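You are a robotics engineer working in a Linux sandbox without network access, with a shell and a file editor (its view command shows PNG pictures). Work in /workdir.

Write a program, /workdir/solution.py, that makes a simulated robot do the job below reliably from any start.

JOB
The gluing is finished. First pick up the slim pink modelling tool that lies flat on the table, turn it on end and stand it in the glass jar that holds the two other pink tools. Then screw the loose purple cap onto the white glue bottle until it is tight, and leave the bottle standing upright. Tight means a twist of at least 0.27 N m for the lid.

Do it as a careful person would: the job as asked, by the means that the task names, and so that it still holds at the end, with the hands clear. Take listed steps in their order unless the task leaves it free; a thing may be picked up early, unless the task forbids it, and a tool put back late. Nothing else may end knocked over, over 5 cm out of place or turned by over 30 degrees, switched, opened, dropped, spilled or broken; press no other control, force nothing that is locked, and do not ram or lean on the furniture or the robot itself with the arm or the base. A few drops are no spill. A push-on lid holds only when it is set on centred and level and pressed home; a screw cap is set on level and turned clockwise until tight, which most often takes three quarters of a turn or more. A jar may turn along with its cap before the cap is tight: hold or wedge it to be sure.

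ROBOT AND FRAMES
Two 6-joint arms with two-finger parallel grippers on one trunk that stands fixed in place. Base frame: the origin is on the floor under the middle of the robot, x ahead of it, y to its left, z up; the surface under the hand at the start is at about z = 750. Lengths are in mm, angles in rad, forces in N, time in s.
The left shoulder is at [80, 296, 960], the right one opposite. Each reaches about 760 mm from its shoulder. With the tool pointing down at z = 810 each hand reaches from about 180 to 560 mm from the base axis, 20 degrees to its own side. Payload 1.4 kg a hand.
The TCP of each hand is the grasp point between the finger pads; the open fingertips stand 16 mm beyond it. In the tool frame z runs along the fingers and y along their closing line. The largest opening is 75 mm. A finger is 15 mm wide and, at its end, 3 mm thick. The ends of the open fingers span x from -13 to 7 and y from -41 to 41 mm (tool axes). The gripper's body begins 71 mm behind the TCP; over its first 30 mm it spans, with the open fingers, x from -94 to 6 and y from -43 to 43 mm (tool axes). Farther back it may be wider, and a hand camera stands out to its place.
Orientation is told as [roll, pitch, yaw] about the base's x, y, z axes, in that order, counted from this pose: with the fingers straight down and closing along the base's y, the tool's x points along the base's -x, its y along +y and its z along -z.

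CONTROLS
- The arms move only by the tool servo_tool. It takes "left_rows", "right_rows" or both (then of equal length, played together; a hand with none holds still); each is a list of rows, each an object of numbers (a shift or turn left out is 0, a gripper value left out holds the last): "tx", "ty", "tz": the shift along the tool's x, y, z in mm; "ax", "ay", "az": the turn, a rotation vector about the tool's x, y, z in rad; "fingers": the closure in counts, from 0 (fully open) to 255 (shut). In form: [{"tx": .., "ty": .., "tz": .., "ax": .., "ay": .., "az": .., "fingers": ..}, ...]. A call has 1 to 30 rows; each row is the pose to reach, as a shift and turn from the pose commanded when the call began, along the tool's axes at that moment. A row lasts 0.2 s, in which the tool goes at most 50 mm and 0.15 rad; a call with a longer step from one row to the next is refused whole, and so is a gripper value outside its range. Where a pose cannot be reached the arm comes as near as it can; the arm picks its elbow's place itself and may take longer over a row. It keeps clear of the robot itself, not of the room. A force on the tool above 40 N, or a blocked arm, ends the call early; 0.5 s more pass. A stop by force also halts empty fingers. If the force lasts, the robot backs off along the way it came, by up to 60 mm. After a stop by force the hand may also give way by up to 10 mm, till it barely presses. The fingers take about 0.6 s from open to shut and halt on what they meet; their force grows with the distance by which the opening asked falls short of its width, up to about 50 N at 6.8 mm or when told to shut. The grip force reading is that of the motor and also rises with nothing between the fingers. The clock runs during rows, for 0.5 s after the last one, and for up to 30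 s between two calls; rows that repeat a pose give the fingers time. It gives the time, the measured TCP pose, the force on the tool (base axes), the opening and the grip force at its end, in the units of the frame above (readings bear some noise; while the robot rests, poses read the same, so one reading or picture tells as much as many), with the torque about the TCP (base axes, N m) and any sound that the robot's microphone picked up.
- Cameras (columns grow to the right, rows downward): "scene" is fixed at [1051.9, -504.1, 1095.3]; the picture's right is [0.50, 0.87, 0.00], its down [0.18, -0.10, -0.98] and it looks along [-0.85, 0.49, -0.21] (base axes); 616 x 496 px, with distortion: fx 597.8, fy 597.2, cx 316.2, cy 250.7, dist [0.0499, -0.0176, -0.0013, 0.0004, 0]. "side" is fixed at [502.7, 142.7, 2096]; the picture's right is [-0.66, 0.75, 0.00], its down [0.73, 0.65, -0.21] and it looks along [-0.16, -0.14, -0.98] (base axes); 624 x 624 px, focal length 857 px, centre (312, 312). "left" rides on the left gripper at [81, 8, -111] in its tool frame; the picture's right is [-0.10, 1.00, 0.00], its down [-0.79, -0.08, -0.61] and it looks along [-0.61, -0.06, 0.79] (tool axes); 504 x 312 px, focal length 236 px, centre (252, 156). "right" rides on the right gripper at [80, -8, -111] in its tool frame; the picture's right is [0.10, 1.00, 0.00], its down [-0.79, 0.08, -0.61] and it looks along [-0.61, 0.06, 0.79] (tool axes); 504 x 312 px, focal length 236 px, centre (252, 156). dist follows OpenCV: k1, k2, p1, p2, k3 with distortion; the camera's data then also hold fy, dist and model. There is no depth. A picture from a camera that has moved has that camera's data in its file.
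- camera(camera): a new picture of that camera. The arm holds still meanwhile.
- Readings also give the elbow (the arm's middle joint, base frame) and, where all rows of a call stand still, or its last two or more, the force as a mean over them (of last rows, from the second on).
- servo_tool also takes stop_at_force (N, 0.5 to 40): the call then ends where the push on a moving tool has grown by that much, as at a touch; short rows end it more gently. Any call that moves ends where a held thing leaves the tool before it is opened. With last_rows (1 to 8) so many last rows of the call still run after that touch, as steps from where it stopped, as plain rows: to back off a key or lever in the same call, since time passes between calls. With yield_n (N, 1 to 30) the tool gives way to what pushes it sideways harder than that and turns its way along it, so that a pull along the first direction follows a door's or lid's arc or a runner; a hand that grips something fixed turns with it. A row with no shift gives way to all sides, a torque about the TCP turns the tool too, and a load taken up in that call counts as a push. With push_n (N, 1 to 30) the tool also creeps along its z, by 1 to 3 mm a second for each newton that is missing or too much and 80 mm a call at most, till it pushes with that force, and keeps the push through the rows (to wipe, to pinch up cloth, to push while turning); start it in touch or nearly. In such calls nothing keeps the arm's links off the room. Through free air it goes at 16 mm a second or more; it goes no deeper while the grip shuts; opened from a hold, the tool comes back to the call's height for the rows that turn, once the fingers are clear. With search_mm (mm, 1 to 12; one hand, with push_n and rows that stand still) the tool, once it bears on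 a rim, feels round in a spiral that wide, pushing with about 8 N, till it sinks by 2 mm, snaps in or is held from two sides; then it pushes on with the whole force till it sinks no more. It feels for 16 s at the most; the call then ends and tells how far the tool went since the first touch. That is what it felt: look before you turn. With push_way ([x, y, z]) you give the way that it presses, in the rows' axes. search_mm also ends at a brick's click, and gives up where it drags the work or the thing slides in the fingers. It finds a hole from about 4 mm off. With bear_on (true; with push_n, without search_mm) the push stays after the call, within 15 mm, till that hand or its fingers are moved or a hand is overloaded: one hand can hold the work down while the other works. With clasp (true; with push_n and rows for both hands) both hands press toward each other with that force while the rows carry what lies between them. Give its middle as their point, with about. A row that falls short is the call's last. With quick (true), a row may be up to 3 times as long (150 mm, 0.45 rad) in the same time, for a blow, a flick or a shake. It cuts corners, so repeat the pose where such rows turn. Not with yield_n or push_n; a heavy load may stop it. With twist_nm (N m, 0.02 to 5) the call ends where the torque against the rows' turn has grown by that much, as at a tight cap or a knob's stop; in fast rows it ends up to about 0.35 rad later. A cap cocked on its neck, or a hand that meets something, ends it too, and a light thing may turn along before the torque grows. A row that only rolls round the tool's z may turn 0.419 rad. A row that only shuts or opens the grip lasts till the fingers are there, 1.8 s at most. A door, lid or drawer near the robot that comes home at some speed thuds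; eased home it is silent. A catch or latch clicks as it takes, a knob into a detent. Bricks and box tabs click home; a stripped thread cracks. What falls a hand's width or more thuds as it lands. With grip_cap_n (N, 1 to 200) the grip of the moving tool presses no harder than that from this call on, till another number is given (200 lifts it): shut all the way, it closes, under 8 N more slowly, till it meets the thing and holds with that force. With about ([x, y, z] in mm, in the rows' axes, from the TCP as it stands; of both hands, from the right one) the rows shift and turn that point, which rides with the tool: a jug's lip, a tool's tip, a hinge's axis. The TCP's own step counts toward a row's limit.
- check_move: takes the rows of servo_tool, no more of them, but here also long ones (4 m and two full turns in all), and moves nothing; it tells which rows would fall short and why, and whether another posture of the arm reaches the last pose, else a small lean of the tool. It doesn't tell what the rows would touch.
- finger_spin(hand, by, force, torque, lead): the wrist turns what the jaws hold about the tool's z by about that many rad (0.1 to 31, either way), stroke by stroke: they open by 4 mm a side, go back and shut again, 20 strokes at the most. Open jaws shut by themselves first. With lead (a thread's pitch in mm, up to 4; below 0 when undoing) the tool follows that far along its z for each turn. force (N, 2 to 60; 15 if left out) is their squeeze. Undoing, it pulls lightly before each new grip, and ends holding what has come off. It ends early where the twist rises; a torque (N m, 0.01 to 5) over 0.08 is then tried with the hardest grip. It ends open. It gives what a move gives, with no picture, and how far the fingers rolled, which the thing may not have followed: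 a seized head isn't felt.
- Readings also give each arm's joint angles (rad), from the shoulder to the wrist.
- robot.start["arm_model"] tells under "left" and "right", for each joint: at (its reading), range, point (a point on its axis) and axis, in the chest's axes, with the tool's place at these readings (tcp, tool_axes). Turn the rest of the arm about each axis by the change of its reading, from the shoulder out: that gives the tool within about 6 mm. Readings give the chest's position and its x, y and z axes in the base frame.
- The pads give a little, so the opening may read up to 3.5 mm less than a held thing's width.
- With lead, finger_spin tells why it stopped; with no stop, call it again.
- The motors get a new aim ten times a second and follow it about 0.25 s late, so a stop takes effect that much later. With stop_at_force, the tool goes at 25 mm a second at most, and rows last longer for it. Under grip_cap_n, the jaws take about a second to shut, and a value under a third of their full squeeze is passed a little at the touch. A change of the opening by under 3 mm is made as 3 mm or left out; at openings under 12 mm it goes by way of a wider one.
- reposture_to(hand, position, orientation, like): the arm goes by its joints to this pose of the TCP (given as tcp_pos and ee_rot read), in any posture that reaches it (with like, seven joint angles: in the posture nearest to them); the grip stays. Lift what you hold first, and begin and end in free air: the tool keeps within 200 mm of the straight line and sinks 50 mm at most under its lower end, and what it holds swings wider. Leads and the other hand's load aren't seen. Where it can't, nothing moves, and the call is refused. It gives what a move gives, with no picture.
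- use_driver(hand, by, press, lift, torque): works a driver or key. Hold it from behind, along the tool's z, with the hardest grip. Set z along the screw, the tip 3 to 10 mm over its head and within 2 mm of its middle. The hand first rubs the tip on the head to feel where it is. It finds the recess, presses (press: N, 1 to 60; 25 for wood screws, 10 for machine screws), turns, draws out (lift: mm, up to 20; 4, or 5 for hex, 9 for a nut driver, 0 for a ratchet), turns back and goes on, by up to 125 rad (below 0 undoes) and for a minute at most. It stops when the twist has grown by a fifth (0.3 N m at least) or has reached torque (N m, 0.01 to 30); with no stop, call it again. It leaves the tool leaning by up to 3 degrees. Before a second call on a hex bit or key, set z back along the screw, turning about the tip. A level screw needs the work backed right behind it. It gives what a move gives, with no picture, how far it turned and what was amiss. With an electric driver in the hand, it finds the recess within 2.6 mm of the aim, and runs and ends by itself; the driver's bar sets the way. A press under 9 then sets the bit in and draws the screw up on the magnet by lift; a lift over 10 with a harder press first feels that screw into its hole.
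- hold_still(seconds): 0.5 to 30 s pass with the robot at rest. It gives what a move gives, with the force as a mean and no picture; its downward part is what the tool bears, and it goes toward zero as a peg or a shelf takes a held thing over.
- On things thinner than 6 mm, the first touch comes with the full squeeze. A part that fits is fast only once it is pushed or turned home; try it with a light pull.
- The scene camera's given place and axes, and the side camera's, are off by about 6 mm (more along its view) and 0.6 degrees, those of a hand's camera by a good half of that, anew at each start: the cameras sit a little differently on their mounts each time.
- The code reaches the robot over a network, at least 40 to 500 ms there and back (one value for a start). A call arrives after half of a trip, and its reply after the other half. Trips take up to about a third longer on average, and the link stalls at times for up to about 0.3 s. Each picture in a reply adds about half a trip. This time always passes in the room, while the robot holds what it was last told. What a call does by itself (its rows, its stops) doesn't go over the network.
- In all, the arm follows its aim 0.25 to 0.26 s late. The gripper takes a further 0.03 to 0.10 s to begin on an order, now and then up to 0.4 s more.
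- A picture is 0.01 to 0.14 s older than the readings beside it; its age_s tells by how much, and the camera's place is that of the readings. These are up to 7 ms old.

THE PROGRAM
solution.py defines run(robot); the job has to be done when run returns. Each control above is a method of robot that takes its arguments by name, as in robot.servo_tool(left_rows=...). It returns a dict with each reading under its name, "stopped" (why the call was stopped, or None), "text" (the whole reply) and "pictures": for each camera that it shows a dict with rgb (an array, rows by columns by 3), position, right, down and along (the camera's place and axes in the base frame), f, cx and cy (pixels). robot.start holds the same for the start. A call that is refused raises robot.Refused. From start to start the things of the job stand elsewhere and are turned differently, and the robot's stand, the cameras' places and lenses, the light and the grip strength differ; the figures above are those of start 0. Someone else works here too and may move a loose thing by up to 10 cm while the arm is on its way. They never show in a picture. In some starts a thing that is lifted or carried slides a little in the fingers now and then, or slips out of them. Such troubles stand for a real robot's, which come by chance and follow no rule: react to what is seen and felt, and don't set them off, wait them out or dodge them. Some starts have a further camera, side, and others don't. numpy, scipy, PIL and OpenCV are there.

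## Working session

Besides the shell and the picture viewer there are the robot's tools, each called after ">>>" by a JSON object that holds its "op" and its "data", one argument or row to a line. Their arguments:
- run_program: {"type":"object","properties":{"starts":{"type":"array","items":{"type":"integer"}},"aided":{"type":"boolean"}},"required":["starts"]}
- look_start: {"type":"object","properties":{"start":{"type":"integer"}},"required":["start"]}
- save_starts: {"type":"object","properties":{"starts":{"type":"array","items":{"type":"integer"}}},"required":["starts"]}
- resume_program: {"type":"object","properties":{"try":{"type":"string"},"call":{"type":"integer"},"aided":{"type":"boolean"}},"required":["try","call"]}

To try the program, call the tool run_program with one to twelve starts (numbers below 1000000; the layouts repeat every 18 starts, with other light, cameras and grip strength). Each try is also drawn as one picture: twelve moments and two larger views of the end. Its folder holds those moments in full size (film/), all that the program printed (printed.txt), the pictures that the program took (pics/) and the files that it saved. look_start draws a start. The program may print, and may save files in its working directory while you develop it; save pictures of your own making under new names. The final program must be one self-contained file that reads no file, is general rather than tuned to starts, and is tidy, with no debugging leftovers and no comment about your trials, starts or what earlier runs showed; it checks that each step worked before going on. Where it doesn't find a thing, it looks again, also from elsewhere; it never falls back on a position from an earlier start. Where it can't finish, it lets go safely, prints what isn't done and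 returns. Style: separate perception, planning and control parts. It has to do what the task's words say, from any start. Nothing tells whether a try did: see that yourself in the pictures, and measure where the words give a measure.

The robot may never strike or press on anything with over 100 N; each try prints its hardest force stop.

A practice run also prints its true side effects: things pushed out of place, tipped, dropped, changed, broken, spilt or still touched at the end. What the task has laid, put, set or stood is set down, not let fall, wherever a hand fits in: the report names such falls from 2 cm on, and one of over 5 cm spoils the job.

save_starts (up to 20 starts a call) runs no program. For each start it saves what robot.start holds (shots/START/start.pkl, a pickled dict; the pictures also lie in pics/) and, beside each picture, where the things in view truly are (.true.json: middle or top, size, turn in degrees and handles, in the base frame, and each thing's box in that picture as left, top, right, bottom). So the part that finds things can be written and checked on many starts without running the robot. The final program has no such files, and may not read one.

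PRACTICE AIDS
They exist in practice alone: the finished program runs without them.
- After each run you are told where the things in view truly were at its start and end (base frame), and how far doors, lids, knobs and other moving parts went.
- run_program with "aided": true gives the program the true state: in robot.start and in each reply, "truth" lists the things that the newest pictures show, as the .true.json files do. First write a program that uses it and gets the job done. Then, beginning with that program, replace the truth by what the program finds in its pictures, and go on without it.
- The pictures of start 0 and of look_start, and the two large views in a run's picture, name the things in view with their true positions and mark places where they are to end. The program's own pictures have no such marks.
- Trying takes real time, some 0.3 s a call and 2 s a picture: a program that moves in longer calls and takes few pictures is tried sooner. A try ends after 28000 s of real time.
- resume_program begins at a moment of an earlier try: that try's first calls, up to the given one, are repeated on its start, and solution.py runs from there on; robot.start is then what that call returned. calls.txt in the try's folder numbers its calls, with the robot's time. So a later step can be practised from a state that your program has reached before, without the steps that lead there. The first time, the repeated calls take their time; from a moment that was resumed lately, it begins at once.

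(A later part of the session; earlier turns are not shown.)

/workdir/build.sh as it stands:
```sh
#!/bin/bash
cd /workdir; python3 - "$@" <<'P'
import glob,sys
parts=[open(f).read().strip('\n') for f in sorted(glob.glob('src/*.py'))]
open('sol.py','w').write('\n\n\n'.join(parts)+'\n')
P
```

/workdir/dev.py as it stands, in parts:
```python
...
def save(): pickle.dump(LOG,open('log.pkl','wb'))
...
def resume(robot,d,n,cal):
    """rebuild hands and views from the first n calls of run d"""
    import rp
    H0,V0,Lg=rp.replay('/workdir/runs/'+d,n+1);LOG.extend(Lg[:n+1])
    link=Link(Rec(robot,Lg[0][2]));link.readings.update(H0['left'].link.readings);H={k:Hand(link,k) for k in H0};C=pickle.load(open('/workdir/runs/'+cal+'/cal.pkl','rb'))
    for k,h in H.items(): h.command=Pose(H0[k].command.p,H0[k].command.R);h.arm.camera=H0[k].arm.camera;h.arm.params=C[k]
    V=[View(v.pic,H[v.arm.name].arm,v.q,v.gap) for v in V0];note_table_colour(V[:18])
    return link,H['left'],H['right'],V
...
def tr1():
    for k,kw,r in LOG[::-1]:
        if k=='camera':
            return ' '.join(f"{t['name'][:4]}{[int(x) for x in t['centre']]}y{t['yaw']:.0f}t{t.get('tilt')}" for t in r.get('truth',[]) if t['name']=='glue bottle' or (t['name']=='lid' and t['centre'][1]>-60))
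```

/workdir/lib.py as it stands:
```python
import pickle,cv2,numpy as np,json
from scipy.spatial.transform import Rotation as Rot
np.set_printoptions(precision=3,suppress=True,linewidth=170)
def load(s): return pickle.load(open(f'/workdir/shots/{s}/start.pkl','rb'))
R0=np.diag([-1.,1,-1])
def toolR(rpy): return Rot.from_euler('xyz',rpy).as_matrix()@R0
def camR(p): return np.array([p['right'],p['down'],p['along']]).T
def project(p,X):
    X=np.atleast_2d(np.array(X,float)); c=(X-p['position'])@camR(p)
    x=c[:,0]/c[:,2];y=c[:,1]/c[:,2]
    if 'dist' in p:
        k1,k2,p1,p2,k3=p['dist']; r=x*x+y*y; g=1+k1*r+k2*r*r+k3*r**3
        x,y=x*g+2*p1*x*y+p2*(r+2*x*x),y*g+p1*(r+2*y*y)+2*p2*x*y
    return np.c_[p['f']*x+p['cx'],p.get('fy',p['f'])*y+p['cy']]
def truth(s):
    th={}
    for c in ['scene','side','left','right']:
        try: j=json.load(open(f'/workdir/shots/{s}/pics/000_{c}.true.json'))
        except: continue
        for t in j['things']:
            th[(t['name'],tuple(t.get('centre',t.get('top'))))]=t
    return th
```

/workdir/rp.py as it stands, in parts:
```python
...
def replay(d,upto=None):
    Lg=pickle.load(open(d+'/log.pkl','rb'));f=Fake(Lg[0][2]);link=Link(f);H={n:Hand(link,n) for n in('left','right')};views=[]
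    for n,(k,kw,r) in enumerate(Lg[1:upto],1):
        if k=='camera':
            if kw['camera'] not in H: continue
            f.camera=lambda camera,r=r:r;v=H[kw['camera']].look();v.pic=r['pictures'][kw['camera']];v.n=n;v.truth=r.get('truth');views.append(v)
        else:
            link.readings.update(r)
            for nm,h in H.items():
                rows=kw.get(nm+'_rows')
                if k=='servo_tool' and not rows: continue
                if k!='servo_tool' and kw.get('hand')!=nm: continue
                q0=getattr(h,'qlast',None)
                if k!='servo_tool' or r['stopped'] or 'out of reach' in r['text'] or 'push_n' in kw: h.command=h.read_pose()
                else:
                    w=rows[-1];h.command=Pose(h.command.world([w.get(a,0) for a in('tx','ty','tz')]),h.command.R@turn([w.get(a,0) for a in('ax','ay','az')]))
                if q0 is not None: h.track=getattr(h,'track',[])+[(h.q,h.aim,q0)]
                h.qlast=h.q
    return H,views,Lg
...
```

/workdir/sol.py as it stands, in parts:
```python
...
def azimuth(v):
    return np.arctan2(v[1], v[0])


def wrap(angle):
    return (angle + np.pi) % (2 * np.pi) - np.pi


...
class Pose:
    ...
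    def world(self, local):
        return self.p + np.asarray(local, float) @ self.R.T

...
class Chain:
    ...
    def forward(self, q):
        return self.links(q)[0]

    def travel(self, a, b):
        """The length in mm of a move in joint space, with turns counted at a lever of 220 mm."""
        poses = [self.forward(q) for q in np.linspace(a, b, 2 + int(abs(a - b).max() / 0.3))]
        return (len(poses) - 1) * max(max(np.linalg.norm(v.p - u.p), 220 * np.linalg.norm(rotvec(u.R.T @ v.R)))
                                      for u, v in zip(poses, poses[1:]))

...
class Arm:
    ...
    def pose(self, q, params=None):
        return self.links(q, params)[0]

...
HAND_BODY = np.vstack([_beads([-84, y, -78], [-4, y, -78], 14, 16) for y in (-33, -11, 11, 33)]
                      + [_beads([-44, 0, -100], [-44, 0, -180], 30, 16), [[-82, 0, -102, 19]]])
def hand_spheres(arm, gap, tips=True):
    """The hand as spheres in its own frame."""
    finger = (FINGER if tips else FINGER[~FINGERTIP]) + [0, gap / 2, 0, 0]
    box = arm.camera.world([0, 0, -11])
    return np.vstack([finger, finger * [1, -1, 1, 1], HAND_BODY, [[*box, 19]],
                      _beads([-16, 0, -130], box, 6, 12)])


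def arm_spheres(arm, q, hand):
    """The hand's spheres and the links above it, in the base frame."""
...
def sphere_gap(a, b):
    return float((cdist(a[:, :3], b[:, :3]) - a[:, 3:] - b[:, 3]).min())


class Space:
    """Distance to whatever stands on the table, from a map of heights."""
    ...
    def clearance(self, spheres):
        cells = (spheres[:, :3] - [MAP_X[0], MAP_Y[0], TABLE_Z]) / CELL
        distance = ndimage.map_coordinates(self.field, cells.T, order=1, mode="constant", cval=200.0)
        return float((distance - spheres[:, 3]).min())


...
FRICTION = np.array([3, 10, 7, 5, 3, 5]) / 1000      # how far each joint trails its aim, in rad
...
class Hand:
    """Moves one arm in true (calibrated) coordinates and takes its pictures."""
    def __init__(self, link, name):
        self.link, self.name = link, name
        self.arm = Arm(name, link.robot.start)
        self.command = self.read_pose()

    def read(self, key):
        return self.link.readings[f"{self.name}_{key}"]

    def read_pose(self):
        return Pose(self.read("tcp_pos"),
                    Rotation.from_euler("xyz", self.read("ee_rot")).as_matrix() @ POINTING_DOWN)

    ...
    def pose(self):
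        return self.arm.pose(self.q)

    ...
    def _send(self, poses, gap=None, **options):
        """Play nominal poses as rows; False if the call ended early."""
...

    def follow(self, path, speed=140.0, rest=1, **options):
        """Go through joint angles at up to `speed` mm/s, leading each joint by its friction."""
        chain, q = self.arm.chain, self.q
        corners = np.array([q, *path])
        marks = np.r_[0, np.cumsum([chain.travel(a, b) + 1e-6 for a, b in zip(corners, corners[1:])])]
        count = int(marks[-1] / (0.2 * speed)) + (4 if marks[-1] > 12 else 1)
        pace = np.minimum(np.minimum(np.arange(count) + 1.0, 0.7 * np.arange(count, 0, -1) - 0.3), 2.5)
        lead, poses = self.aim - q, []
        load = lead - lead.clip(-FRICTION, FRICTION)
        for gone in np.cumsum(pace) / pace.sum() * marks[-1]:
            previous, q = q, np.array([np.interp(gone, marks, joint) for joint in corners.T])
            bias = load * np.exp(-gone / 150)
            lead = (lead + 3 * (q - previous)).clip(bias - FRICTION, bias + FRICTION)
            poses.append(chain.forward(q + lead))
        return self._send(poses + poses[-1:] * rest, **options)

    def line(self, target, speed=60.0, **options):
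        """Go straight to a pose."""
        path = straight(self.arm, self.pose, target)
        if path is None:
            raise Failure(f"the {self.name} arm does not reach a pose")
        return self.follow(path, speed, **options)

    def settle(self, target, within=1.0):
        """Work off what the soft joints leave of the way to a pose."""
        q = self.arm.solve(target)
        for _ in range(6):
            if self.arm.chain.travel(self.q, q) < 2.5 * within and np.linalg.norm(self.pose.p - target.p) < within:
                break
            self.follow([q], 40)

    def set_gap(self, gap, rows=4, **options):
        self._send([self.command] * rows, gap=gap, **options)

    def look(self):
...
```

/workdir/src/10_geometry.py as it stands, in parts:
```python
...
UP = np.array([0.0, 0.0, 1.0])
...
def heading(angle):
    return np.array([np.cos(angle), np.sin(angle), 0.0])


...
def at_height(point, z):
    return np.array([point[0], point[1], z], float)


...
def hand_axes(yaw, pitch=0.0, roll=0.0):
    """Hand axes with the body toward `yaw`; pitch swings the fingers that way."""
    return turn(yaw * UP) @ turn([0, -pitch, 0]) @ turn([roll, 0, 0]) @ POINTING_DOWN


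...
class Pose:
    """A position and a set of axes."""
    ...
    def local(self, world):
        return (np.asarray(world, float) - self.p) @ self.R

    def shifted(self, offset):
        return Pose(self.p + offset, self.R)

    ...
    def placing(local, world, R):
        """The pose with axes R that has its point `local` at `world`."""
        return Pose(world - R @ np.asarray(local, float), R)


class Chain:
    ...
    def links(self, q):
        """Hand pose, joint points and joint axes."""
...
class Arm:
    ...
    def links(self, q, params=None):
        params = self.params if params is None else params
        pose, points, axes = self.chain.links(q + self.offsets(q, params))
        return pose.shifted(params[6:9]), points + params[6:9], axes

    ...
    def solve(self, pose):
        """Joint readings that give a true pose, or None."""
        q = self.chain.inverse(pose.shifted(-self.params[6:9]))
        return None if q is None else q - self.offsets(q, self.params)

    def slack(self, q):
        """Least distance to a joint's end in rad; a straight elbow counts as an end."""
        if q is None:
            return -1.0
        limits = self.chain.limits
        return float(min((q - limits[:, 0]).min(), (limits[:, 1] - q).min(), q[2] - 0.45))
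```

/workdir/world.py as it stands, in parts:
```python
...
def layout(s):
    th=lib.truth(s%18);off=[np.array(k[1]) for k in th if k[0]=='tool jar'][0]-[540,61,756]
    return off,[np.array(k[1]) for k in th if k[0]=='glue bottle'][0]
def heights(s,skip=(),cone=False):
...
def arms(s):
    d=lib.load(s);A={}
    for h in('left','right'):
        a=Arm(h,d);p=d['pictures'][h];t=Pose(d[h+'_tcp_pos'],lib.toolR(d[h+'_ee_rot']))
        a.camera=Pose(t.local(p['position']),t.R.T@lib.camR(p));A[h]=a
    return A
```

```bash
cd /workdir
cat > t5.py <<'E'
from world import *
import sys
np.set_printoptions(precision=2,suppress=True,linewidth=170)
rad=np.radians
def low(S): return (S[:,2]-S[:,3]).min()-750
for s in map(int,sys.argv[1:]):
    off,b0=layout(s);A=arms(s);sp=Space(heights(s,['bottle']));Lf,Rt=A['left'],A['right'];print('== layout',s,off[:2],(b0-off)[:2])
    ho,hc,hl=hand_spheres(Rt,68),hand_spheres(Rt,54),hand_spheres(Lf,40)
    for rel in [(b0-off)[:2],(470,215),(468,185),(460,150),(450,110)]:
        b=np.r_[rel,0]+off;b[2]=750;res=[]
        left={}
        for lean in(0,15):
            for y in range(-130,140,10):
                q=Lf.solve(Pose.placing([-1,0,8],b+147*UP,hand_axes(rad(y),rad(lean))))
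                if Lf.slack(q)>.03:
                    S=arm_spheres(Lf,q,hl)
                    if sp.clearance(S)>10: left[lean,y]=S
        for y in range(55,125,5):
          for t in(5,10,15,20,25):
            for z in(810,820,830,840,850,858):
                R=hand_axes(rad(y),rad(90-t));c=99
                for dz,back in((0,0),(25,6),(60,15),(110,30)):
                    q=Rt.solve(Pose.placing([-3,0,6],at_height(b,z+dz)-heading(rad(y))*back,R))
                    if Rt.slack(q)<.05: c=-1;break
                    S=arm_spheres(Rt,q,ho);c=min(c,sp.clearance(S),low(S)+3)
                    if dz==0:q0=q
                    if c<4:break
                if c>=4: res.append((c,y,t,z,q0))
        res.sort(key=lambda r:-r[0]);o=[]
        for c,y,t,z,q in res[:25]:
            S=arm_spheres(Rt,q,hc);ok=[k for k,v in left.items() if sphere_gap(S,v)>8]
            rng=[[k[1] for k in ok if k[0]==l] for l in(0,15)]
            if max(map(len,rng))>=7: o.append((round(c),y,t,z,[(r[0],r[-1],len(r)) if r else None for r in rng]))
            if len(o)==2:break
        print('  ',rel,round(res[0][0]) if res else None,o)
E
time python3 t5.py 0 1 5 10 15 6 11
```

```text
== layout 0 [0. 0.] [460. 236.]
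   [460. 236.] 5 [(5, 95, 5, 858, [(50, 110, 7), (70, 70, 1)])]
   (470, 215) 8 []
   (468, 185) 11 [(7, 85, 5, 858, [(40, 100, 7), (60, 60, 1)]), (7, 80, 5, 858, [(40, 100, 7), (60, 60, 1)])]
   (460, 150) 12 [(12, 65, 5, 858, [(20, 100, 9), (40, 90, 2)]), (11, 60, 5, 858, [(20, 90, 8), (40, 40, 1)])]
   (450, 110) 29 []
== layout 1 [-50.   0.] [442. 178.]
   [442. 178.] 7 []
   (470, 215) 7 []
   (468, 185) 12 [(8, 85, 5, 858, [(40, 100, 7), (60, 60, 1)])]
   (460, 150) 12 [(12, 60, 5, 858, [(30, 90, 7), (40, 40, 1)]), (11, 65, 5, 858, [(10, 90, 9), (40, 90, 2)])]
   (450, 110) 28 []
== layout 5 [ 50. -50.] [442. 218.]
   [442. 218.] None []
   (470, 215) 6 []
   (468, 185) 12 []
   (460, 150) 12 []
   (450, 110) 28 []
== layout 10 [50.  0.] [459. 195.]
   [459. 195.] 9 []
   (470, 215) 6 [(6, 85, 5, 858, [(40, 110, 8), (60, 60, 1)])]
   (468, 185) 12 [(9, 80, 5, 858, [(40, 100, 7), (60, 60, 1)]), (8, 85, 5, 858, [(40, 100, 7), (60, 60, 1)])]
   (460, 150) 12 [(12, 60, 5, 858, [(40, 100, 7), (40, 40, 1)]), (11, 65, 5, 858, [(40, 100, 7), (40, 90, 2)])]
   (450, 110) 28 []
== layout 15 [   0. -100.] [462. 191.]
   [462. 191.] 12 [(7, 85, 5, 858, [(30, 90, 7), (60, 60, 1)])]
   (470, 215) 8 []
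   (468, 185) 11 [(7, 85, 5, 858, [(30, 90, 7), (60, 60, 1)])]
   (460, 150) 13 [(12, 65, 5, 858, [(20, 80, 7), (40, 40, 1)])]
   (450, 110) 29 []
== layout 6 [0. 0.] [444. 202.]
   [444. 202.] None []
   (470, 215) 9 []
   (468, 185) 11 [(7, 85, 5, 858, [(40, 100, 7), (60, 60, 1)])]
   (460, 150) 13 [(12, 65, 5, 858, [(20, 100, 9), (40, 90, 2)]), (11, 60, 5, 858, [(30, 90, 7), (40, 40, 1)])]
   (450, 110) 29 []
== layout 11 [0. 0.] [468. 175.]
   [468. 175.] 6 [(6, 75, 5, 858, [(30, 100, 8), (50, 50, 1)]), (5, 75, 5, 850, [(40, 100, 7), (-60, 60, 5)])]
   (470, 215) 8 []
   (468, 185) 11 [(7, 85, 5, 858, [(40, 100, 7), (60, 60, 1)]), (7, 80, 5, 858, [(40, 100, 7), (60, 60, 1)])]
   (460, 150) 12 [(12, 65, 5, 858, [(20, 100, 9), (40, 90, 2)]), (11, 60, 5, 858, [(20, 90, 8), (40, 40, 1)])]
   (450, 110) 29 []
real	0m14.808s
user	0m14.249s
sys	0m0.669s
```

```bash
cd /workdir && cat > c10.py <<'E'
from rp import *
import glob
def jac(ch,q):
    p,pts,ax=ch.links(q);return np.c_[np.cross(ax,p.p-pts)/1000,ax]   # rows: joints
for d in ['runs/010_start0','runs/006_start5','runs/006_start10','runs/006_start24']:
    Lg=pickle.load(open(d+'/log.pkl','rb'));H,V,_=replay(d)
    for nm,h in H.items():
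        rs=[r for k,kw,r in Lg if k=='servo_tool' and kw.get(nm+'_rows')][1:];X=[];Y=[]
        for (q,a,q0),r in zip(h.track,rs):
            Y.append(jac(h.arm.chain,q)@np.r_[r.get(nm+'_mean force',r[nm+'_wrist_force']),r[nm+'_torque']]);X.append(q-a)
        X,Y=np.array(X),np.array(Y);o=''
        for j in range(6):
            c=np.polyfit(X[:,j],Y[:,j],1);o+=f' {c[0]:.0f},{c[1]:.2f}~{(Y[:,j]-np.polyval(c,X[:,j])).std():.2f}'
        print(d[-8:],nm,len(X),o)
        if nm=='left' and '010' in d: print(np.c_[X*1e3,Y][-24:])
E
python3 c10.py
```

```text
0_start0 left 59  39,-0.05~0.24 -18,-0.16~0.60 79,-0.15~1.16 12,-0.33~1.01 6,-0.00~0.07 -10,0.05~0.13
[[ -4.25  14.86 -13.05   6.43  -3.41  -8.2   -0.4   -0.63  -1.55  -1.12   0.02   0.19]
 [ -4.32  13.49  -9.03   4.76  -3.21  -8.26  -0.26  -0.64  -1.73  -1.28  -0.04   0.25]
 [ -4.62  12.64 -11.94   5.17  -1.89  -8.65  -0.17  -0.38  -1.03  -0.74   0.01   0.15]
 [ -4.11  12.19 -12.45   6.13  -1.87  -8.14  -0.2   -0.56  -1.31  -0.91  -0.06   0.19]
 [ -4.29  10.96  -6.23   1.13  -1.88  -8.32  -0.31  -0.49  -1.36  -1.01   0.03   0.19]
 [ -4.19  10.35  -5.82   2.73  -3.62  -8.13  -0.23  -0.66  -1.9   -1.41  -0.06   0.28]
 [ -2.19   8.18  -4.02   1.71  -1.78  -6.23  -0.31  -0.51  -1.66  -1.27   0.02   0.22]
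 [ -1.93   7.59  -5.13   3.41  -1.77  -5.96  -0.28  -0.54  -1.43  -1.04  -0.01   0.19]
 [ -2.38   6.8   -4.24   1.35  -2.29  -8.41  -0.27  -0.7   -1.48  -0.98   0.02   0.15]
 [ -1.63   6.85  -4.72   1.79  -2.26  -7.67  -0.27  -0.61  -1.32  -0.88  -0.02   0.13]
 [ -1.52   3.7   -3.47   1.72  -2.67  -7.56  -0.17  -0.52  -1.26  -0.88   0.01   0.07]
 [ -2.58   4.22  -7.56   7.25  -2.21  -6.61  -0.06  -0.57  -1.04  -0.6   -0.06   0.12]
 [ -2.98   0.77  -9.85  11.04  -2.64  -7.02  -0.28  -1.41  -2.13  -1.08  -0.06   0.23]
 [ -2.73  -0.42 -15.68  18.06  -2.63  -6.77  -0.19  -1.39  -1.7   -0.68  -0.05   0.13]
 [ -2.59 -18.79  10.27   1.78 -12.13   7.56   0.24   0.45   1.9    1.63  -0.05  -0.17]
 [ -2.79 -15.52   4.48  15.45 -15.39  12.08   0.     0.05   0.94   0.98  -0.03  -0.09]
 [ -2.23 -12.07  -0.7   31.32  -3.93   8.41  -0.35  -0.21   0.68   0.91   0.07  -0.04]
 [ -4.04 -16.84  10.15  24.47  -1.31  11.28   0.02   0.62   2.15   1.95   0.05  -0.04]
 [ -5.22 -11.24  -3.28  25.3   -1.77   8.74  -0.35  -0.49   0.13   0.58   0.07   0.01]
 [ -4.89   8.41 -14.99  22.32  -6.51   6.49  -0.07  -0.6   -0.98  -0.58   0.05   0.05]
 [ -2.47   8.85 -18.54  26.92 -10.74  14.27   0.22  -0.79  -1.11  -0.61  -0.1    0.  ]
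 [ -1.3    5.02 -15.38  22.26 -14.03  13.38   0.21  -0.88  -1.24  -0.63  -0.13  -0.02]
 [  0.24   5.58 -15.    20.2  -16.77  12.39   0.35  -1.37  -2.48  -1.47  -0.15  -0.16]
 [ -0.18   7.83 -17.32  20.75 -18.14  13.16   0.31  -1.17  -2.02  -1.16  -0.16  -0.13]]
0_start0 right 10  37,-0.11~0.28 -51,0.05~0.28 78,-0.25~1.37 -10,-0.18~1.32 1,0.02~0.09 8,0.11~0.13
6_start5 left 10  39,-0.16~0.29 -56,0.12~0.36 105,-0.27~1.25 34,-0.11~1.31 9,0.04~0.15 -3,0.08~0.15
6_start5 right 10  48,-0.16~0.19 -36,0.26~0.36 84,-0.05~0.88 -19,0.18~1.16 1,0.06~0.09 3,0.03~0.11
_start10 left 10  51,-0.21~0.19 -68,0.35~0.37 88,0.29~1.35 29,0.21~1.21 2,0.06~0.11 10,0.08~0.16
_start10 right 10  42,-0.05~0.21 -33,0.21~0.46 107,-0.17~1.01 -14,-0.04~1.04 3,0.07~0.09 9,0.06~0.07
_start24 left 10  51,-0.18~0.17 -52,0.52~0.37 163,1.15~1.18 78,-0.16~1.16 -5,0.07~0.13 7,0.08~0.14
_start24 right 10  32,-0.10~0.39 -66,0.21~0.47 84,-0.28~1.64 -40,-0.19~1.49 21,0.02~0.15 9,0.16~0.17
```

```bash
cd /workdir && cat > e6.py <<'E'
rad=np.radians
K=np.array([80,80,80,10,10,10.])
def run(robot):
  try:
    link,L,R,V=resume(robot,'009_start0',88,'007_start0')
    mouth=np.array([450.3,231.8,904.7]);held=np.array([-3.4,0,18.5]);y0=azimuth(L.pose.R[:,0]*-1)
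    G=lambda dz,y:Pose.placing(held,mouth+UP*dz,hand_axes(y))
    def push(q,F):
        p,pts,ax=L.arm.links(q);return np.cross(ax,p.world(held)-pts)@(-F*UP)/1000/K
    q=L.arm.solve(G(-12.8,y0));lead=L.aim-L.q;Fp=0
    for F in(3,6,10,15,20,25):
        L._send([L.arm.chain.forward(q+lead+push(q,f)) for f in list(np.linspace(Fp,F,5)[1:])+[F,F]]);Fp=F
        L.look();print(F,(L.pose.world(held)-mouth).round(1),((L.q-q)*1e3).round(),L.read("mean force"),L.read('torque'),link.readings['stopped'] or '',tr1())
  finally: save()
E
cat sol.py dev.py e6.py > solution.py
```

```text
(no output)
```

>>> {"op": "resume_program", "data": {
  "try": "009_start0",
  "call": 88,
  "aided": true
}}

```text
start 0: the program ran to its end; ended at 139 s after 12 calls; force stops 0; side effects: glue/cap is still touched; picture: runs/011_start0/film.png
truly, at the start (base frame, mm): spoon modelling tool middle [501.0, -53.0, 754.0], turned 78.0 degrees; tool jar top [540.0, 61.0, 756.0], turned 111.0 degrees; glue bottle middle [460.0, 236.0, 826.0], turned 96.0 degrees; paint brush middle [341.0, 194.0, 837.0], turned 90.0 degrees; paint brush middle [334.0, 150.0, 838.0], turned 91.0 degrees; paint brush middle [376.0, 165.0, 837.0], turned 90.0 degrees; brush cup middle [350.0, 170.0, 795.0], turned 90.0 degrees; banding wheel plate middle [385.0, 335.0, 800.0], turned to -0.0 degrees (shut 0.0, open 360.0); banding wheel middle [385.0, 335.0, 770.0], turned 90.0 degrees; clear plastic bag middle [402.0, -232.0, 770.0]; white clay ball middle [397.0, -256.0, 772.0]; lid middle [420.0, 110.0, 759.0], turned 90.0 degrees; lid middle [545.0, -210.0, 969.0], turned 130.0 degrees; blue paint pot lid middle [522.0, 312.0, 779.0], turned 90.0 degrees; yellow paint pot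 lid middle [535.0, 200.0, 779.0], turned 90.0 degrees; blue paint pot middle [522.0, 312.0, 765.0], turned 90.0 degrees
truly, at the end (base frame, mm): spoon modelling tool middle [501.0, -53.0, 754.0], turned 78.0 degrees; tool jar top [540.0, 61.0, 756.0], turned 111.0 degrees; glue bottle middle [461.0, 237.0, 826.0], turned 96.0 degrees; lid middle [461.0, 237.0, 900.0], turned -109.0 degrees; paint brush middle [376.0, 165.0, 837.0], turned 90.0 degrees; paint brush middle [341.0, 194.0, 837.0], turned 90.0 degrees; yellow paint pot lid middle [535.0, 200.0, 779.0], turned 90.0 degrees; blue paint pot lid middle [522.0, 312.0, 779.0], turned 90.0 degrees; paint brush middle [334.0, 150.0, 838.0], turned 91.0 degrees; red paint pot lid middle [562.0, 258.0, 779.0], turned 90.0 degrees; banding wheel plate middle [385.0, 335.0, 800.0], turned to -0.0 degrees (shut 0.0, open 360.0); yellow paint pot middle [535.0, 200.0, 765.0], turned 90.0 degrees; brush cup middle [350.0, 170.0, 795.0], turned 90.0 degrees; blue paint pot middle [522.0, 312.0, 765.0], turned 90.0 degrees; red paint pot middle [562.0, 258.0, 765.0], turned 90.0 degrees; banding wheel middle [385.0, 335.0, 770.0], turned 90.0 degrees
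truly, parts that move: banding wheel plate turns from 0 (shut) to 360 (open) degrees: -0 at the start, -0 to -0 on the way, -0 at the end
3 [ -0.5   0.5 -13.2] [ 0. -7. 11. -8.  4.  4.] [-2.82, 0.11, 1.59] [0.0, 0.03, 0.01]  glue[460, 237, 827]y96t1 lid[459, 237, 901]y-109t1
6 [ -0.3   0.6 -13.7] [ 1. -5. 10. -8.  6.  5.] [1.56, 0.21, 5.77] [0.02, 0.14, -0.05]  glue[460, 237, 827]y96t1 lid[459, 237, 901]y-109t1
10 [ -0.    1.4 -14.4] [-0.  0.  5. -4.  7.  5.] [-2.46, -0.29, 7.85] [0.03, 0.12, -0.03]  glue[460, 237, 827]y96t1 lid[459, 237, 901]y-109t1
15 [ -0.4   1.1 -15.1] [ 1. -1. 10. -8.  9.  7.] [0.54, -0.12, 13.5] [0.0, 0.17, -0.07]  glue[460, 237, 827]y96t1 lid[459, 237, 901]y-109t1
20 [  1.    1.1 -16.2] [ 1.  4.  5. -9. 10.  8.] [-0.66, 0.33, 16.78] [-0.06, 0.18, -0.07]  glue[461, 237, 827]y96t0 lid[461, 237, 901]y-109t0
25 [  1.2   2.5 -17.3] [ -0.   4.   9. -14.  14.   8.] [-0.73, -0.03, 21.88] [0.18, 0.2, -0.03]  glue[461, 237, 826]y96t0 lid[461, 237, 900]y-109t0
```

```bash
cd /workdir && python3 - <<'E'
s=open('src/40_control.py').read()
a=s.index('    def follow(');b=s.index('    def line(')
s=s[:a]+'''    def _strain(self, q, press):
        """How far the aim must lie past the joints for the fingers to press down with a force."""
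        pose, points, axes = self.arm.links(q)
        return np.cross(axes, pose.world(self.contact) - points) @ (-press * UP) / 1000 / STIFFNESS

    def follow(self, path, speed=140.0, rest=1, press=0.0, **options):
        """Go through joint angles at up to `speed` mm/s, leading each joint by its friction."""
        chain, q = self.arm.chain, self.q
        corners = np.array([q, *path])
        marks = np.r_[0, np.cumsum([chain.travel(a, b) + 1e-6 for a, b in zip(corners, corners[1:])])]
        count = max(int(marks[-1] / (0.2 * speed)) + (4 if marks[-1] > 12 else 1), int(abs(press - self.press) / 2))
        pace = np.minimum(np.minimum(np.arange(count) + 1.0, 0.7 * np.arange(count, 0, -1) - 0.3), 2.5)
        lead, poses = self.aim - q - self._strain(q, self.press), []
        load = lead - lead.clip(-FRICTION, FRICTION)
        for share in np.cumsum(pace) / pace.sum():
            previous, q = q, np.array([np.interp(share * marks[-1], marks, joint) for joint in corners.T])
            bias = load * np.exp(-share * marks[-1] / 150)
            lead = (lead + 3 * (q - previous)).clip(bias - FRICTION, bias + FRICTION)
            poses.append(chain.forward(q + lead + self._strain(q, self.press + share * (press - self.press))))
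        self.press = press
        return self._send(poses + poses[-1:] * rest, **options)

'''+s[b:]
s=s.replace('''        self.command = self.read_pose()

    def read(''','''        self.command = self.read_pose()
        self.contact, self.press = np.zeros(3), 0.0

    def read(''')
s=s.replace('''in rad

''','''in rad
STIFFNESS = np.array([80, 80, 80, 10, 10, 10.0])     # N m per rad

''',1)
open('src/40_control.py','w').write(s)
E
./build.sh; cat > e6.py <<'E'
rad=np.radians
def run(robot):
  try:
    link,L,R,V=resume(robot,'011_start0',98,'007_start0')
    mouth=np.array([450.6,232.3,904.7]);held=np.array([-3.4,0,18.5]);y0=azimuth(L.pose.R[:,0]*-1);L.contact,L.press=held,20
    def go(y,F,sp=80):
        c=at_height(mouth,L.pose.world(held)[2]);a=L.pose;y1=azimuth(-a.R[:,0]);y=y1+wrap(y-y1)
        L.follow([L.arm.solve(Pose.placing(held,c,hand_axes(t))) for t in np.linspace(y1,y,8)[1:]],sp,rest=2,press=F)
    for i in range(1,11):
        go(y0-.3*i,20);L.look();print(i,(L.pose.world(held)-mouth).round(1),L.read("mean force")[2],L.read('torque')[2],'%.0f'%((L.q-L.aim-(-L._strain(L.q,20)))[5]*1e3),tr1())
  finally: save()
E
cat sol.py dev.py e6.py > solution.py
```

```text
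(no output)
```

>>> {"op": "resume_program", "data": {
  "try": "011_start0",
  "call": 98,
  "aided": true
}}

```text
start 0: the program ran to its end; ended at 165 s after 20 calls; force stops 0; side effects: glue/cap is still touched; picture: runs/012_start0/film.png
truly, at the start (base frame, mm): spoon modelling tool middle [501.0, -53.0, 754.0], turned 78.0 degrees; tool jar top [540.0, 61.0, 756.0], turned 111.0 degrees; glue bottle middle [460.0, 236.0, 826.0], turned 96.0 degrees; paint brush middle [341.0, 194.0, 837.0], turned 90.0 degrees; paint brush middle [334.0, 150.0, 838.0], turned 91.0 degrees; paint brush middle [376.0, 165.0, 837.0], turned 90.0 degrees; brush cup middle [350.0, 170.0, 795.0], turned 90.0 degrees; banding wheel plate middle [385.0, 335.0, 800.0], turned to -0.0 degrees (shut 0.0, open 360.0); banding wheel middle [385.0, 335.0, 770.0], turned 90.0 degrees; clear plastic bag middle [402.0, -232.0, 770.0]; white clay ball middle [397.0, -256.0, 772.0]; lid middle [420.0, 110.0, 759.0], turned 90.0 degrees; lid middle [545.0, -210.0, 969.0], turned 130.0 degrees; blue paint pot lid middle [522.0, 312.0, 779.0], turned 90.0 degrees; yellow paint pot lid middle [535.0, 200.0, 779.0], turned 90.0 degrees; blue paint pot middle [522.0, 312.0, 765.0], turned 90.0 degrees
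truly, at the end (base frame, mm): spoon modelling tool middle [501.0, -53.0, 754.0], turned 78.0 degrees; tool jar top [540.0, 61.0, 756.0], turned 111.0 degrees; glue bottle middle [461.0, 237.0, 826.0], turned 95.0 degrees; lid middle [461.0, 237.0, 899.0], turned 80.0 degrees; paint brush middle [376.0, 165.0, 837.0], turned 90.0 degrees; paint brush middle [341.0, 194.0, 837.0], turned 90.0 degrees; yellow paint pot lid middle [535.0, 200.0, 779.0], turned 90.0 degrees; blue paint pot lid middle [522.0, 312.0, 779.0], turned 90.0 degrees; banding wheel plate middle [385.0, 335.0, 800.0], turned to -0.0 degrees (shut 0.0, open 360.0); red paint pot lid middle [562.0, 258.0, 779.0], turned 90.0 degrees; yellow paint pot middle [535.0, 200.0, 765.0], turned 90.0 degrees; paint brush middle [334.0, 150.0, 838.0], turned 91.0 degrees; blue paint pot middle [522.0, 312.0, 765.0], turned 90.0 degrees; red paint pot middle [562.0, 258.0, 765.0], turned 90.0 degrees; brush cup middle [350.0, 170.0, 795.0], turned 90.0 degrees; banding wheel middle [385.0, 335.0, 770.0], turned 90.0 degrees
truly, parts that move: banding wheel plate turns from 0 (shut) to 360 (open) degrees: -0 at the start, -0 to -0 on the way, -0 at the end
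1 [  1.1   0.3 -16.9] 19.13 0.07 13 glue[461, 237, 826]y96t0 lid[461, 237, 900]y-125t0
2 [  1.3  -0.  -16.8] 18.43 0.04 17 glue[461, 237, 826]y96t0 lid[461, 237, 900]y-142t0
3 [  1.2   0.1 -17. ] 19.76 0.09 6 glue[461, 237, 826]y96t0 lid[461, 237, 900]y-160t0
4 [  1.2   0.1 -17.2] 20.8 0.05 11 glue[461, 237, 826]y96t0 lid[461, 237, 900]y-177t0
5 [  1.6  -0.2 -17.3] 20.43 0.06 8 glue[461, 237, 826]y95t0 lid[461, 237, 899]y166t0
6 [  1.6  -0.4 -17.4] 18.14 0.1 12 glue[461, 237, 826]y95t0 lid[462, 237, 899]y149t0
7 [  1.1  -0.4 -17.8] 19.23 0.07 8 glue[461, 237, 826]y95t0 lid[461, 237, 899]y131t0
8 [  1.2  -0.3 -18. ] 18.43 0.08 3 glue[461, 237, 826]y95t0 lid[461, 237, 899]y114t0
9 [  1.2   0.1 -18.5] 18.65 0.11 6 glue[461, 237, 826]y95t0 lid[461, 237, 899]y97t0
10 [  0.7   0.3 -18.7] 19.19 0.07 2 glue[461, 237, 826]y95t0 lid[461, 237, 899]y80t0
```

```bash
cd /workdir && cat > e6.py <<'E'
rad=np.radians
def run(robot):
  try:
    link,L,R,V=resume(robot,'012_start0',118,'007_start0')
    mouth=np.array([451.3,232.3,904.7]);held=np.array([-3.4,0,18.5]);L.contact,L.press=held,20
    def go(dy,F,sp=80,z=None):
        c=at_height(mouth,z or L.pose.world(held)[2]);a=L.pose;y1=azimuth(-a.R[:,0]);y=y1+dy
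        L.follow([L.arm.solve(Pose.placing(held,c,hand_axes(t))) for t in np.linspace(y1,y,12)[1:]],sp,rest=2,press=F)
    def rep(i): L.look();print(i,(L.pose.world(held)-mouth).round(1),L.read("mean force")[2],L.read('torque')[2],'%.0f'%((L.q-L.aim+L._strain(L.q,L.press))[5]*1e3),L.gap,tr1()[4:].replace(' ',''))
    go(0,0);rep('rel');L.set_gap(42);held=np.array([-1,0,17.]);L.contact=held
    go(3.3,0,150,z=891);L.settle(Pose.placing(held,at_height(mouth,891),hand_axes(azimuth(-L.pose.R[:,0]))));rep('back');L.set_gap(0,rows=6,grip_cap_n=40);go(0,25);rep('grip')
    for i in range(1,16):
        go(-.22,25);rep(i)
  finally: save()
E
cat sol.py dev.py e6.py > solution.py
```

```text
(no output)
```

>>> {"op": "resume_program", "data": {
  "try": "012_start0",
  "call": 118,
  "aided": true
}}

```text
start 0: the program ran to its end; ended at 226 s after 41 calls; force stops 0; side effects: glue/cap is still touched; picture: runs/013_start0/film.png
truly, at the start (base frame, mm): spoon modelling tool middle [501.0, -53.0, 754.0], turned 78.0 degrees; tool jar top [540.0, 61.0, 756.0], turned 111.0 degrees; glue bottle middle [460.0, 236.0, 826.0], turned 96.0 degrees; paint brush middle [341.0, 194.0, 837.0], turned 90.0 degrees; paint brush middle [334.0, 150.0, 838.0], turned 91.0 degrees; paint brush middle [376.0, 165.0, 837.0], turned 90.0 degrees; brush cup middle [350.0, 170.0, 795.0], turned 90.0 degrees; banding wheel plate middle [385.0, 335.0, 800.0], turned to -0.0 degrees (shut 0.0, open 360.0); banding wheel middle [385.0, 335.0, 770.0], turned 90.0 degrees; clear plastic bag middle [402.0, -232.0, 770.0]; white clay ball middle [397.0, -256.0, 772.0]; lid middle [420.0, 110.0, 759.0], turned 90.0 degrees; lid middle [545.0, -210.0, 969.0],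 turned 130.0 degrees; blue paint pot lid middle [522.0, 312.0, 779.0], turned 90.0 degrees; yellow paint pot lid middle [535.0, 200.0, 779.0], turned 90.0 degrees; blue paint pot middle [522.0, 312.0, 765.0], turned 90.0 degrees
truly, at the end (base frame, mm): spoon modelling tool middle [501.0, -53.0, 754.0], turned 78.0 degrees; tool jar top [540.0, 61.0, 756.0], turned 111.0 degrees; glue bottle middle [454.0, 232.0, 826.0], turned -8.0 degrees; lid middle [454.0, 232.0, 898.0], turned -104.0 degrees; paint brush middle [376.0, 165.0, 837.0], turned 90.0 degrees; paint brush middle [341.0, 194.0, 837.0], turned 90.0 degrees; yellow paint pot lid middle [535.0, 200.0, 779.0], turned 90.0 degrees; paint brush middle [334.0, 150.0, 838.0], turned 91.0 degrees; banding wheel plate middle [385.0, 335.0, 800.0], turned to -0.0 degrees (shut 0.0, open 360.0); blue paint pot lid middle [522.0, 312.0, 779.0], turned 90.0 degrees; red paint pot lid middle [562.0, 258.0, 779.0], turned 90.0 degrees; yellow paint pot middle [535.0, 200.0, 765.0], turned 90.0 degrees; brush cup middle [350.0, 170.0, 795.0], turned 90.0 degrees; blue paint pot middle [522.0, 312.0, 765.0], turned 90.0 degrees; red paint pot middle [562.0, 258.0, 765.0], turned 90.0 degrees; banding wheel middle [385.0, 335.0, 770.0], turned 90.0 degrees
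truly, parts that move: banding wheel plate turns from 0 (shut) to 360 (open) degrees: -0 at the start, -0 to -0 on the way, -0 at the end
rel [  1.1   0.9 -16. ] -0.29 -0.01 -5 29.0 [461,236,827]y94t0lid[461,236,899]y79t0
back [  0.4   0.7 -13.7] 0.22 0.03 2 40.9 [462,237,826]y94t0lid[462,237,899]y79t0
grip [ -1.    1.9 -18.2] 21.96 0.03 -3 28.7 [461,237,826]y95t0lid[461,237,899]y80t0
1 [ -1.4   1.6 -19.2] 23.71 0.07 11 28.7 [461,237,826]y94t0lid[461,237,898]y68t0
2 [ -0.8   0.8 -19.2] 24.54 0.08 14 28.7 [461,237,826]y94t0lid[461,237,898]y55t0
3 [ -0.3   0.5 -18.7] 24.63 0.1 13 28.7 [461,237,827]y94t0lid[461,237,898]y43t0
4 [  0.1   0.3 -18.5] 24.98 0.08 10 28.7 [461,237,827]y94t0lid[461,237,898]y30t0
5 [  0.8   0.2 -18.4] 24.22 0.04 11 28.7 [461,237,827]y94t0lid[461,237,898]y18t1
6 [  0.8   0.2 -18.8] 25.67 0.06 14 28.7 [461,237,826]y94t0lid[461,237,898]y6t0
7 [  1.3  -1.1 -18.4] 24.44 0.21 29 28.7 [461,236,826]y89t0lid[461,236,898]y-6t0
8 [  0.1  -1.7 -18.4] 24.76 0.18 29 28.7 [460,235,826]y77t0lid[460,235,898]y-18t0
9 [ -1.9  -1.9 -18.2] 22.16 0.16 27 28.7 [458,235,826]y65t0lid[458,235,898]y-31t0
10 [ -2.1  -1.6 -18.1] 24.22 0.2 24 28.7 [458,236,826]y53t0lid[458,236,898]y-43t0
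11 [ -2.4  -3.3 -18.3] 24.18 0.26 30 28.7 [458,234,826]y41t0lid[458,234,898]y-55t0
12 [ -4.1  -4.7 -18.3] 22.96 0.15 29 28.7 [456,232,826]y28t0lid[456,232,898]y-67t0
13 [ -5.   -4.1 -18.7] 23.97 0.26 28 28.7 [456,233,826]y16t0lid[456,233,898]y-79t0
14 [ -7.1  -4.1 -19.7] 24.74 0.2 24 28.7 [455,231,826]y4t0lid[455,231,898]y-92t0
15 [ -7.7  -2.9 -19.5] 24.25 0.24 27 28.7 [454,232,826]y-8t0lid[454,232,898]y-104t0
```

```bash
cd /workdir
cat > t6.py <<'E'
from world import *
import sys
np.set_printoptions(precision=2,suppress=True,linewidth=170)
rad=np.radians
def low(S): return (S[:,2]-S[:,3]).min()-750
PROF=np.array([[0,0,z,r] for z,r in[(20,27),(40,27),(60,27),(80,27),(98,27),(112,24),(146,17)]],float)
for s in map(int,sys.argv[1:]):
    off,b0=layout(s);A=arms(s);sp=Space(heights(s,['bottle']));Lf,Rt=A['left'],A['right'];print('== layout',s,off[:2],(b0-off)[:2])
    ho,hc,hl=hand_spheres(Rt,66),hand_spheres(Rt,54),hand_spheres(Lf,38);palm=np.c_[HAND_BODY]
    for rel in [(b0-off)[:2],(472,232),(470,215),(468,185),(470,160),(450,110)]:
        b=np.r_[rel,0]+off;b[2]=750;res=[];left={};B=PROF+[*b,0]
        for lean in(0,-15,-30,-45):
            for y in range(0,140,10):
                qs=[Lf.solve(Pose.placing([-1,0,9],b+148*UP,hand_axes(rad(y+d),rad(lean)))) for d in(-12,12)]
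                if min(map(Lf.slack,qs))>.03:
                    S=np.vstack([arm_spheres(Lf,q,hl) for q in qs]);c=sp.clearance(S)
                    if c>10: left[lean,y]=S,c
        for y in range(55,135,5):
          for t in(5,15,25,35,45):
            for z in(790,810,825,840,855):
                R=hand_axes(rad(y),rad(90-t));c=99;P=Pose.placing([-2,0,6],at_height(b,z),R)
                if sphere_gap(np.c_[P.world(palm[:,:3]),palm[:,3]],B)<8: continue
                for dz,back in((0,0),(8,25),(35,45),(90,60)):
                    q=Rt.solve(P.shifted(UP*dz-back*R[:,2]))
                    if Rt.slack(q)<.05: c=-1;break
                    S=arm_spheres(Rt,q,ho);c=min(c,sp.clearance(S),low(S)+3)
                    if dz==0:q0=q
                    if c<4:break
                if c>=4: res.append((c,y,t,z,q0))
        res.sort(key=lambda r:-r[0]);o=[]
        for c,y,t,z,q in res[:40]:
            S=arm_spheres(Rt,q,hc)
            if left: g,k=max((min(sphere_gap(S,v),cl),k) for k,(v,cl) in left.items());o.append((round(min(c,g)),round(c),round(g),(y,t,z),k))
        print('  ',rel,sorted(o)[::-1][:2])
E
time python3 t6.py 0 1 5 10 15 6 11
```

```text
== layout 0 [0. 0.] [460. 236.]
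   [460. 236.] [(-1, 6, -1, (60, 45, 840), (-45, 90)), (-3, 6, -3, (55, 45, 840), (-45, 90))]
   (472, 232) [(6, 6, 14, (90, 15, 825), (-45, 90)), (6, 6, 14, (85, 15, 825), (-45, 90))]
   (470, 215) [(7, 8, 7, (90, 25, 825), (-45, 100)), (7, 8, 7, (90, 15, 855), (-15, 90))]
   (468, 185) [(4, 8, 4, (90, 35, 855), (-45, 90)), (4, 4, 10, (75, 5, 855), (0, 60))]
   (470, 160) [(8, 8, 10, (65, 5, 855), (0, 50)), (7, 8, 7, (65, 15, 855), (-30, 90))]
   (450, 110) [(10, 21, 10, (60, 15, 840), (0, 50)), (10, 16, 10, (70, 15, 840), (0, 60))]
== layout 1 [-50.   0.] [442. 178.]
   [442. 178.] [(5, 5, 7, (100, 15, 855), (-30, 70))]
   (472, 232) [(8, 8, 10, (85, 15, 840), (-45, 110)), (8, 8, 8, (85, 25, 810), (-45, 90))]
   (470, 215) [(7, 7, 8, (90, 25, 810), (-30, 90)), (7, 7, 8, (85, 25, 810), (-45, 90))]
   (468, 185) [(5, 10, 5, (90, 45, 855), (-45, 90)), (5, 5, 10, (75, 5, 855), (0, 60))]
   (470, 160) [(9, 9, 10, (60, 5, 855), (-45, 80)), (8, 8, 10, (65, 5, 855), (0, 50))]
   (450, 110) [(10, 21, 10, (65, 15, 840), (-45, 70)), (10, 21, 10, (60, 15, 840), (-45, 70))]
== layout 5 [ 50. -50.] [442. 218.]
   [442. 218.] []
   (472, 232) [(7, 8, 7, (85, 25, 825), (-45, 100)), (7, 7, 10, (85, 15, 840), (-45, 100))]
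   (470, 215) [(7, 7, 7, (85, 25, 825), (-45, 90)), (7, 7, 7, (85, 15, 855), (0, 80))]
   (468, 185) [(5, 5, 8, (80, 15, 855), (-15, 80)), (4, 10, 4, (90, 35, 855), (-45, 90))]
   (470, 160) [(7, 7, 10, (65, 5, 855), (-45, 90)), (7, 7, 10, (60, 5, 855), (-30, 90))]
   (450, 110) [(10, 16, 10, (70, 15, 840), (-15, 80)), (9, 20, 9, (65, 15, 840), (-15, 80))]
== layout 10 [50.  0.] [459. 195.]
   [459. 195.] [(4, 5, 4, (95, 25, 855), (-45, 100)), (4, 4, 10, (85, 5, 855), (0, 70))]
   (472, 232) [(8, 8, 10, (85, 15, 840), (-45, 100)), (8, 8, 10, (85, 5, 855), (0, 70))]
   (470, 215) [(7, 7, 8, (85, 25, 825), (-45, 100)), (7, 7, 7, (85, 15, 855), (-45, 100))]
   (468, 185) [(5, 5, 10, (75, 5, 855), (0, 60)), (5, 5, 7, (80, 15, 855), (-15, 80))]
   (470, 160) [(9, 9, 10, (60, 5, 855), (-30, 90)), (8, 8, 10, (65, 5, 855), (0, 80))]
   (450, 110) [(10, 20, 10, (60, 15, 840), (0, 70)), (10, 16, 10, (70, 15, 840), (0, 60))]
== layout 15 [   0. -100.] [462. 191.]
   [462. 191.] [(4, 4, 7, (95, 25, 825), (-45, 80)), (4, 4, 6, (95, 25, 840), (-45, 80))]
   (472, 232) [(6, 6, 10, (90, 15, 840), (-45, 90)), (6, 6, 10, (90, 5, 855), (-45, 90))]
   (470, 215) [(7, 8, 7, (90, 25, 825), (-45, 80)), (7, 8, 7, (90, 15, 855), (-45, 90))]
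   (468, 185) [(4, 4, 10, (75, 5, 855), (0, 60)), (3, 6, 3, (85, 35, 855), (-30, 70))]
   (470, 160) [(8, 8, 10, (65, 5, 855), (0, 50)), (7, 8, 7, (65, 15, 855), (-45, 80))]
   (450, 110) [(10, 20, 10, (65, 15, 840), (-45, 70)), (10, 20, 10, (60, 15, 840), (-45, 70))]
== layout 6 [0. 0.] [444. 202.]
   [444. 202.] []
   (472, 232) [(8, 8, 10, (90, 15, 840), (-45, 90)), (8, 8, 10, (90, 5, 855), (-45, 90))]
   (470, 215) [(7, 10, 7, (90, 15, 855), (-15, 90)), (7, 8, 7, (90, 25, 825), (-45, 100))]
   (468, 185) [(4, 8, 4, (90, 35, 855), (-45, 90)), (4, 4, 10, (75, 5, 855), (0, 90))]
   (470, 160) [(8, 8, 10, (65, 5, 855), (0, 80)), (7, 8, 7, (65, 15, 855), (-15, 90))]
   (450, 110) [(10, 21, 10, (60, 15, 840), (0, 50)), (10, 16, 10, (70, 15, 840), (0, 60))]
== layout 11 [0. 0.] [468. 175.]
   [468. 175.] [(6, 6, 7, (75, 15, 855), (-45, 90)), (5, 6, 5, (80, 25, 855), (-45, 100))]
   (472, 232) [(6, 6, 14, (90, 15, 825), (-45, 90)), (6, 6, 14, (85, 15, 825), (-45, 90))]
   (470, 215) [(7, 8, 7, (90, 25, 825), (-45, 100)), (7, 8, 7, (90, 15, 855), (-15, 90))]
   (468, 185) [(4, 8, 4, (90, 35, 855), (-45, 90)), (4, 4, 10, (75, 5, 855), (0, 60))]
   (470, 160) [(8, 8, 10, (65, 5, 855), (0, 50)), (7, 8, 7, (65, 15, 855), (-30, 90))]
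   (450, 110) [(10, 22, 10, (60, 15, 840), (0, 50)), (10, 16, 10, (70, 15, 840), (0, 60))]
real	0m13.220s
user	0m12.806s
sys	0m0.564s
```

```bash
cd /workdir && cat > t7.py <<'E'
from world import *
np.set_printoptions(precision=0,suppress=True,linewidth=170)
rad=np.radians
s=0;off,b0=layout(s);A=arms(s);sp=Space(heights(s,['bottle']));Lf,Rt=A['left'],A['right']
ho,hc,hl=hand_spheres(Rt,66),hand_spheres(Rt,54),hand_spheres(Lf,38)
def worst(S,P):
    c=[sp.clearance(x[None]) for x in S];i=np.argmin(c);return round(c[i]),S[i],P.local(S[i,:3])
for b,(y,t,z),(l,ly) in [((450,110),(60,15,840),(0,50)),((450,110),(65,15,840),(-45,80)),((472,232),(90,15,825),(-45,90)),((472,232),(90,35,825),(-45,90)),((470,215),(90,25,825),(-45,100))]:
    b=np.r_[b,750.];P=Pose.placing([-2,0,6],at_height(b,z),hand_axes(rad(y),rad(90-t)));Q=Pose.placing([-1,0,9],b+148*UP,hand_axes(rad(ly),rad(l)))
    for dz,back in((0,0),(8,25),(35,45),(90,60)):
        PP=P.shifted(UP*dz-back*P.R[:,2]);print('  R',dz,worst(arm_spheres(Rt,Rt.solve(PP),ho),PP))
    S=arm_spheres(Rt,Rt.solve(P),hc);T=arm_spheres(Lf,Lf.solve(Q),hl);D=cdist(S[:,:3],T[:,:3])-S[:,3:]-T[:,3];i,j=np.unravel_index(D.argmin(),D.shape)
    print(b,'L',worst(T,Q),'gap',round(D.min()),P.local(S[i,:3]),Q.local(T[j,:3]))
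E
python3 t7.py
```

```text
  R 0 (26, array([480.,  76., 869.,   0.]), array([-26., -43., -15.]))
  R 8 (32, array([475.,  81., 860.,   0.]), array([-10., -36.,  16.]))
  R 35 (44, array([463.,  61., 875.,   0.]), array([  7., -36.,  16.]))
  R 90 (76, array([394.,  84., 934.,   0.]), array([ 7., 36., 16.]))
[450. 110. 750.] L (41, array([424., 136., 940.,   0.]), array([ -4.,  37., -33.])) gap 9 [-48. -27. -25.] [  7. -22.  16.]
  R 0 (23, array([485.,  39., 868.,   0.]), array([-17., -62., -49.]))
  R 8 (31, array([477.,  84., 860.,   0.]), array([-10., -36.,  16.]))
  R 35 (40, array([467.,  62., 875.,   0.]), array([  7., -36.,  16.]))
  R 90 (80, array([396.,  79., 934.,   0.]), array([ 7., 36., 16.]))
[450. 110. 750.] L (18, array([412., 170., 928.,   0.]), array([-17.,  48., -49.])) gap 10 [-48.  27. -25.] [-2. 22. 16.]
  R 0 (10, array([481.,  87., 772.,  19.]), array([  87.,   -9., -120.]))
  R 8 (6, array([481.,  63., 786.,  19.]), array([  87.,   -9., -120.]))
  R 35 (6, array([481.,  44., 818.,  19.]), array([  87.,   -9., -120.]))
  R 90 (13, array([481.,  29., 877.,  19.]), array([  87.,   -9., -120.]))
[472. 232. 750.] L (65, array([453., 343., 869.,   0.]), array([-100.,   19.,  -49.])) gap 16 [-59.  27. -33.] [ 7. 22. 16.]
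  R 0 (6, array([481.,  78., 824.,  19.]), array([  87.,   -9., -120.]))
  R 8 (6, array([481.,  57., 847.,  19.]), array([  87.,   -9., -120.]))
  R 35 (13, array([481.,  41., 885.,  19.]), array([  87.,   -9., -120.]))
  R 90 (45, array([432., 169., 948.,   0.]), array([ 7., 40., -5.]))
[472. 232. 750.] L (65, array([453., 343., 869.,   0.]), array([-100.,   19.,  -49.])) gap 5 [-72.  27. -41.] [ 7. 26. -5.]
  R 0 (8, array([479.,  63., 797.,  19.]), array([  87.,   -9., -120.]))
  R 8 (9, array([479.,  41., 816.,  19.]), array([  87.,   -9., -120.]))
  R 35 (8, array([532., 105., 901.,   0.]), array([  7., -62., -66.]))
  R 90 (37, array([434., 166., 928.,   0.]), array([ 7., 36., 16.]))
[470. 215. 750.] L (63, array([450., 201., 899.,   0.]), array([ 7., 22., 16.])) gap 7 [-59.  27. -33.] [-2. 22. 16.]
```

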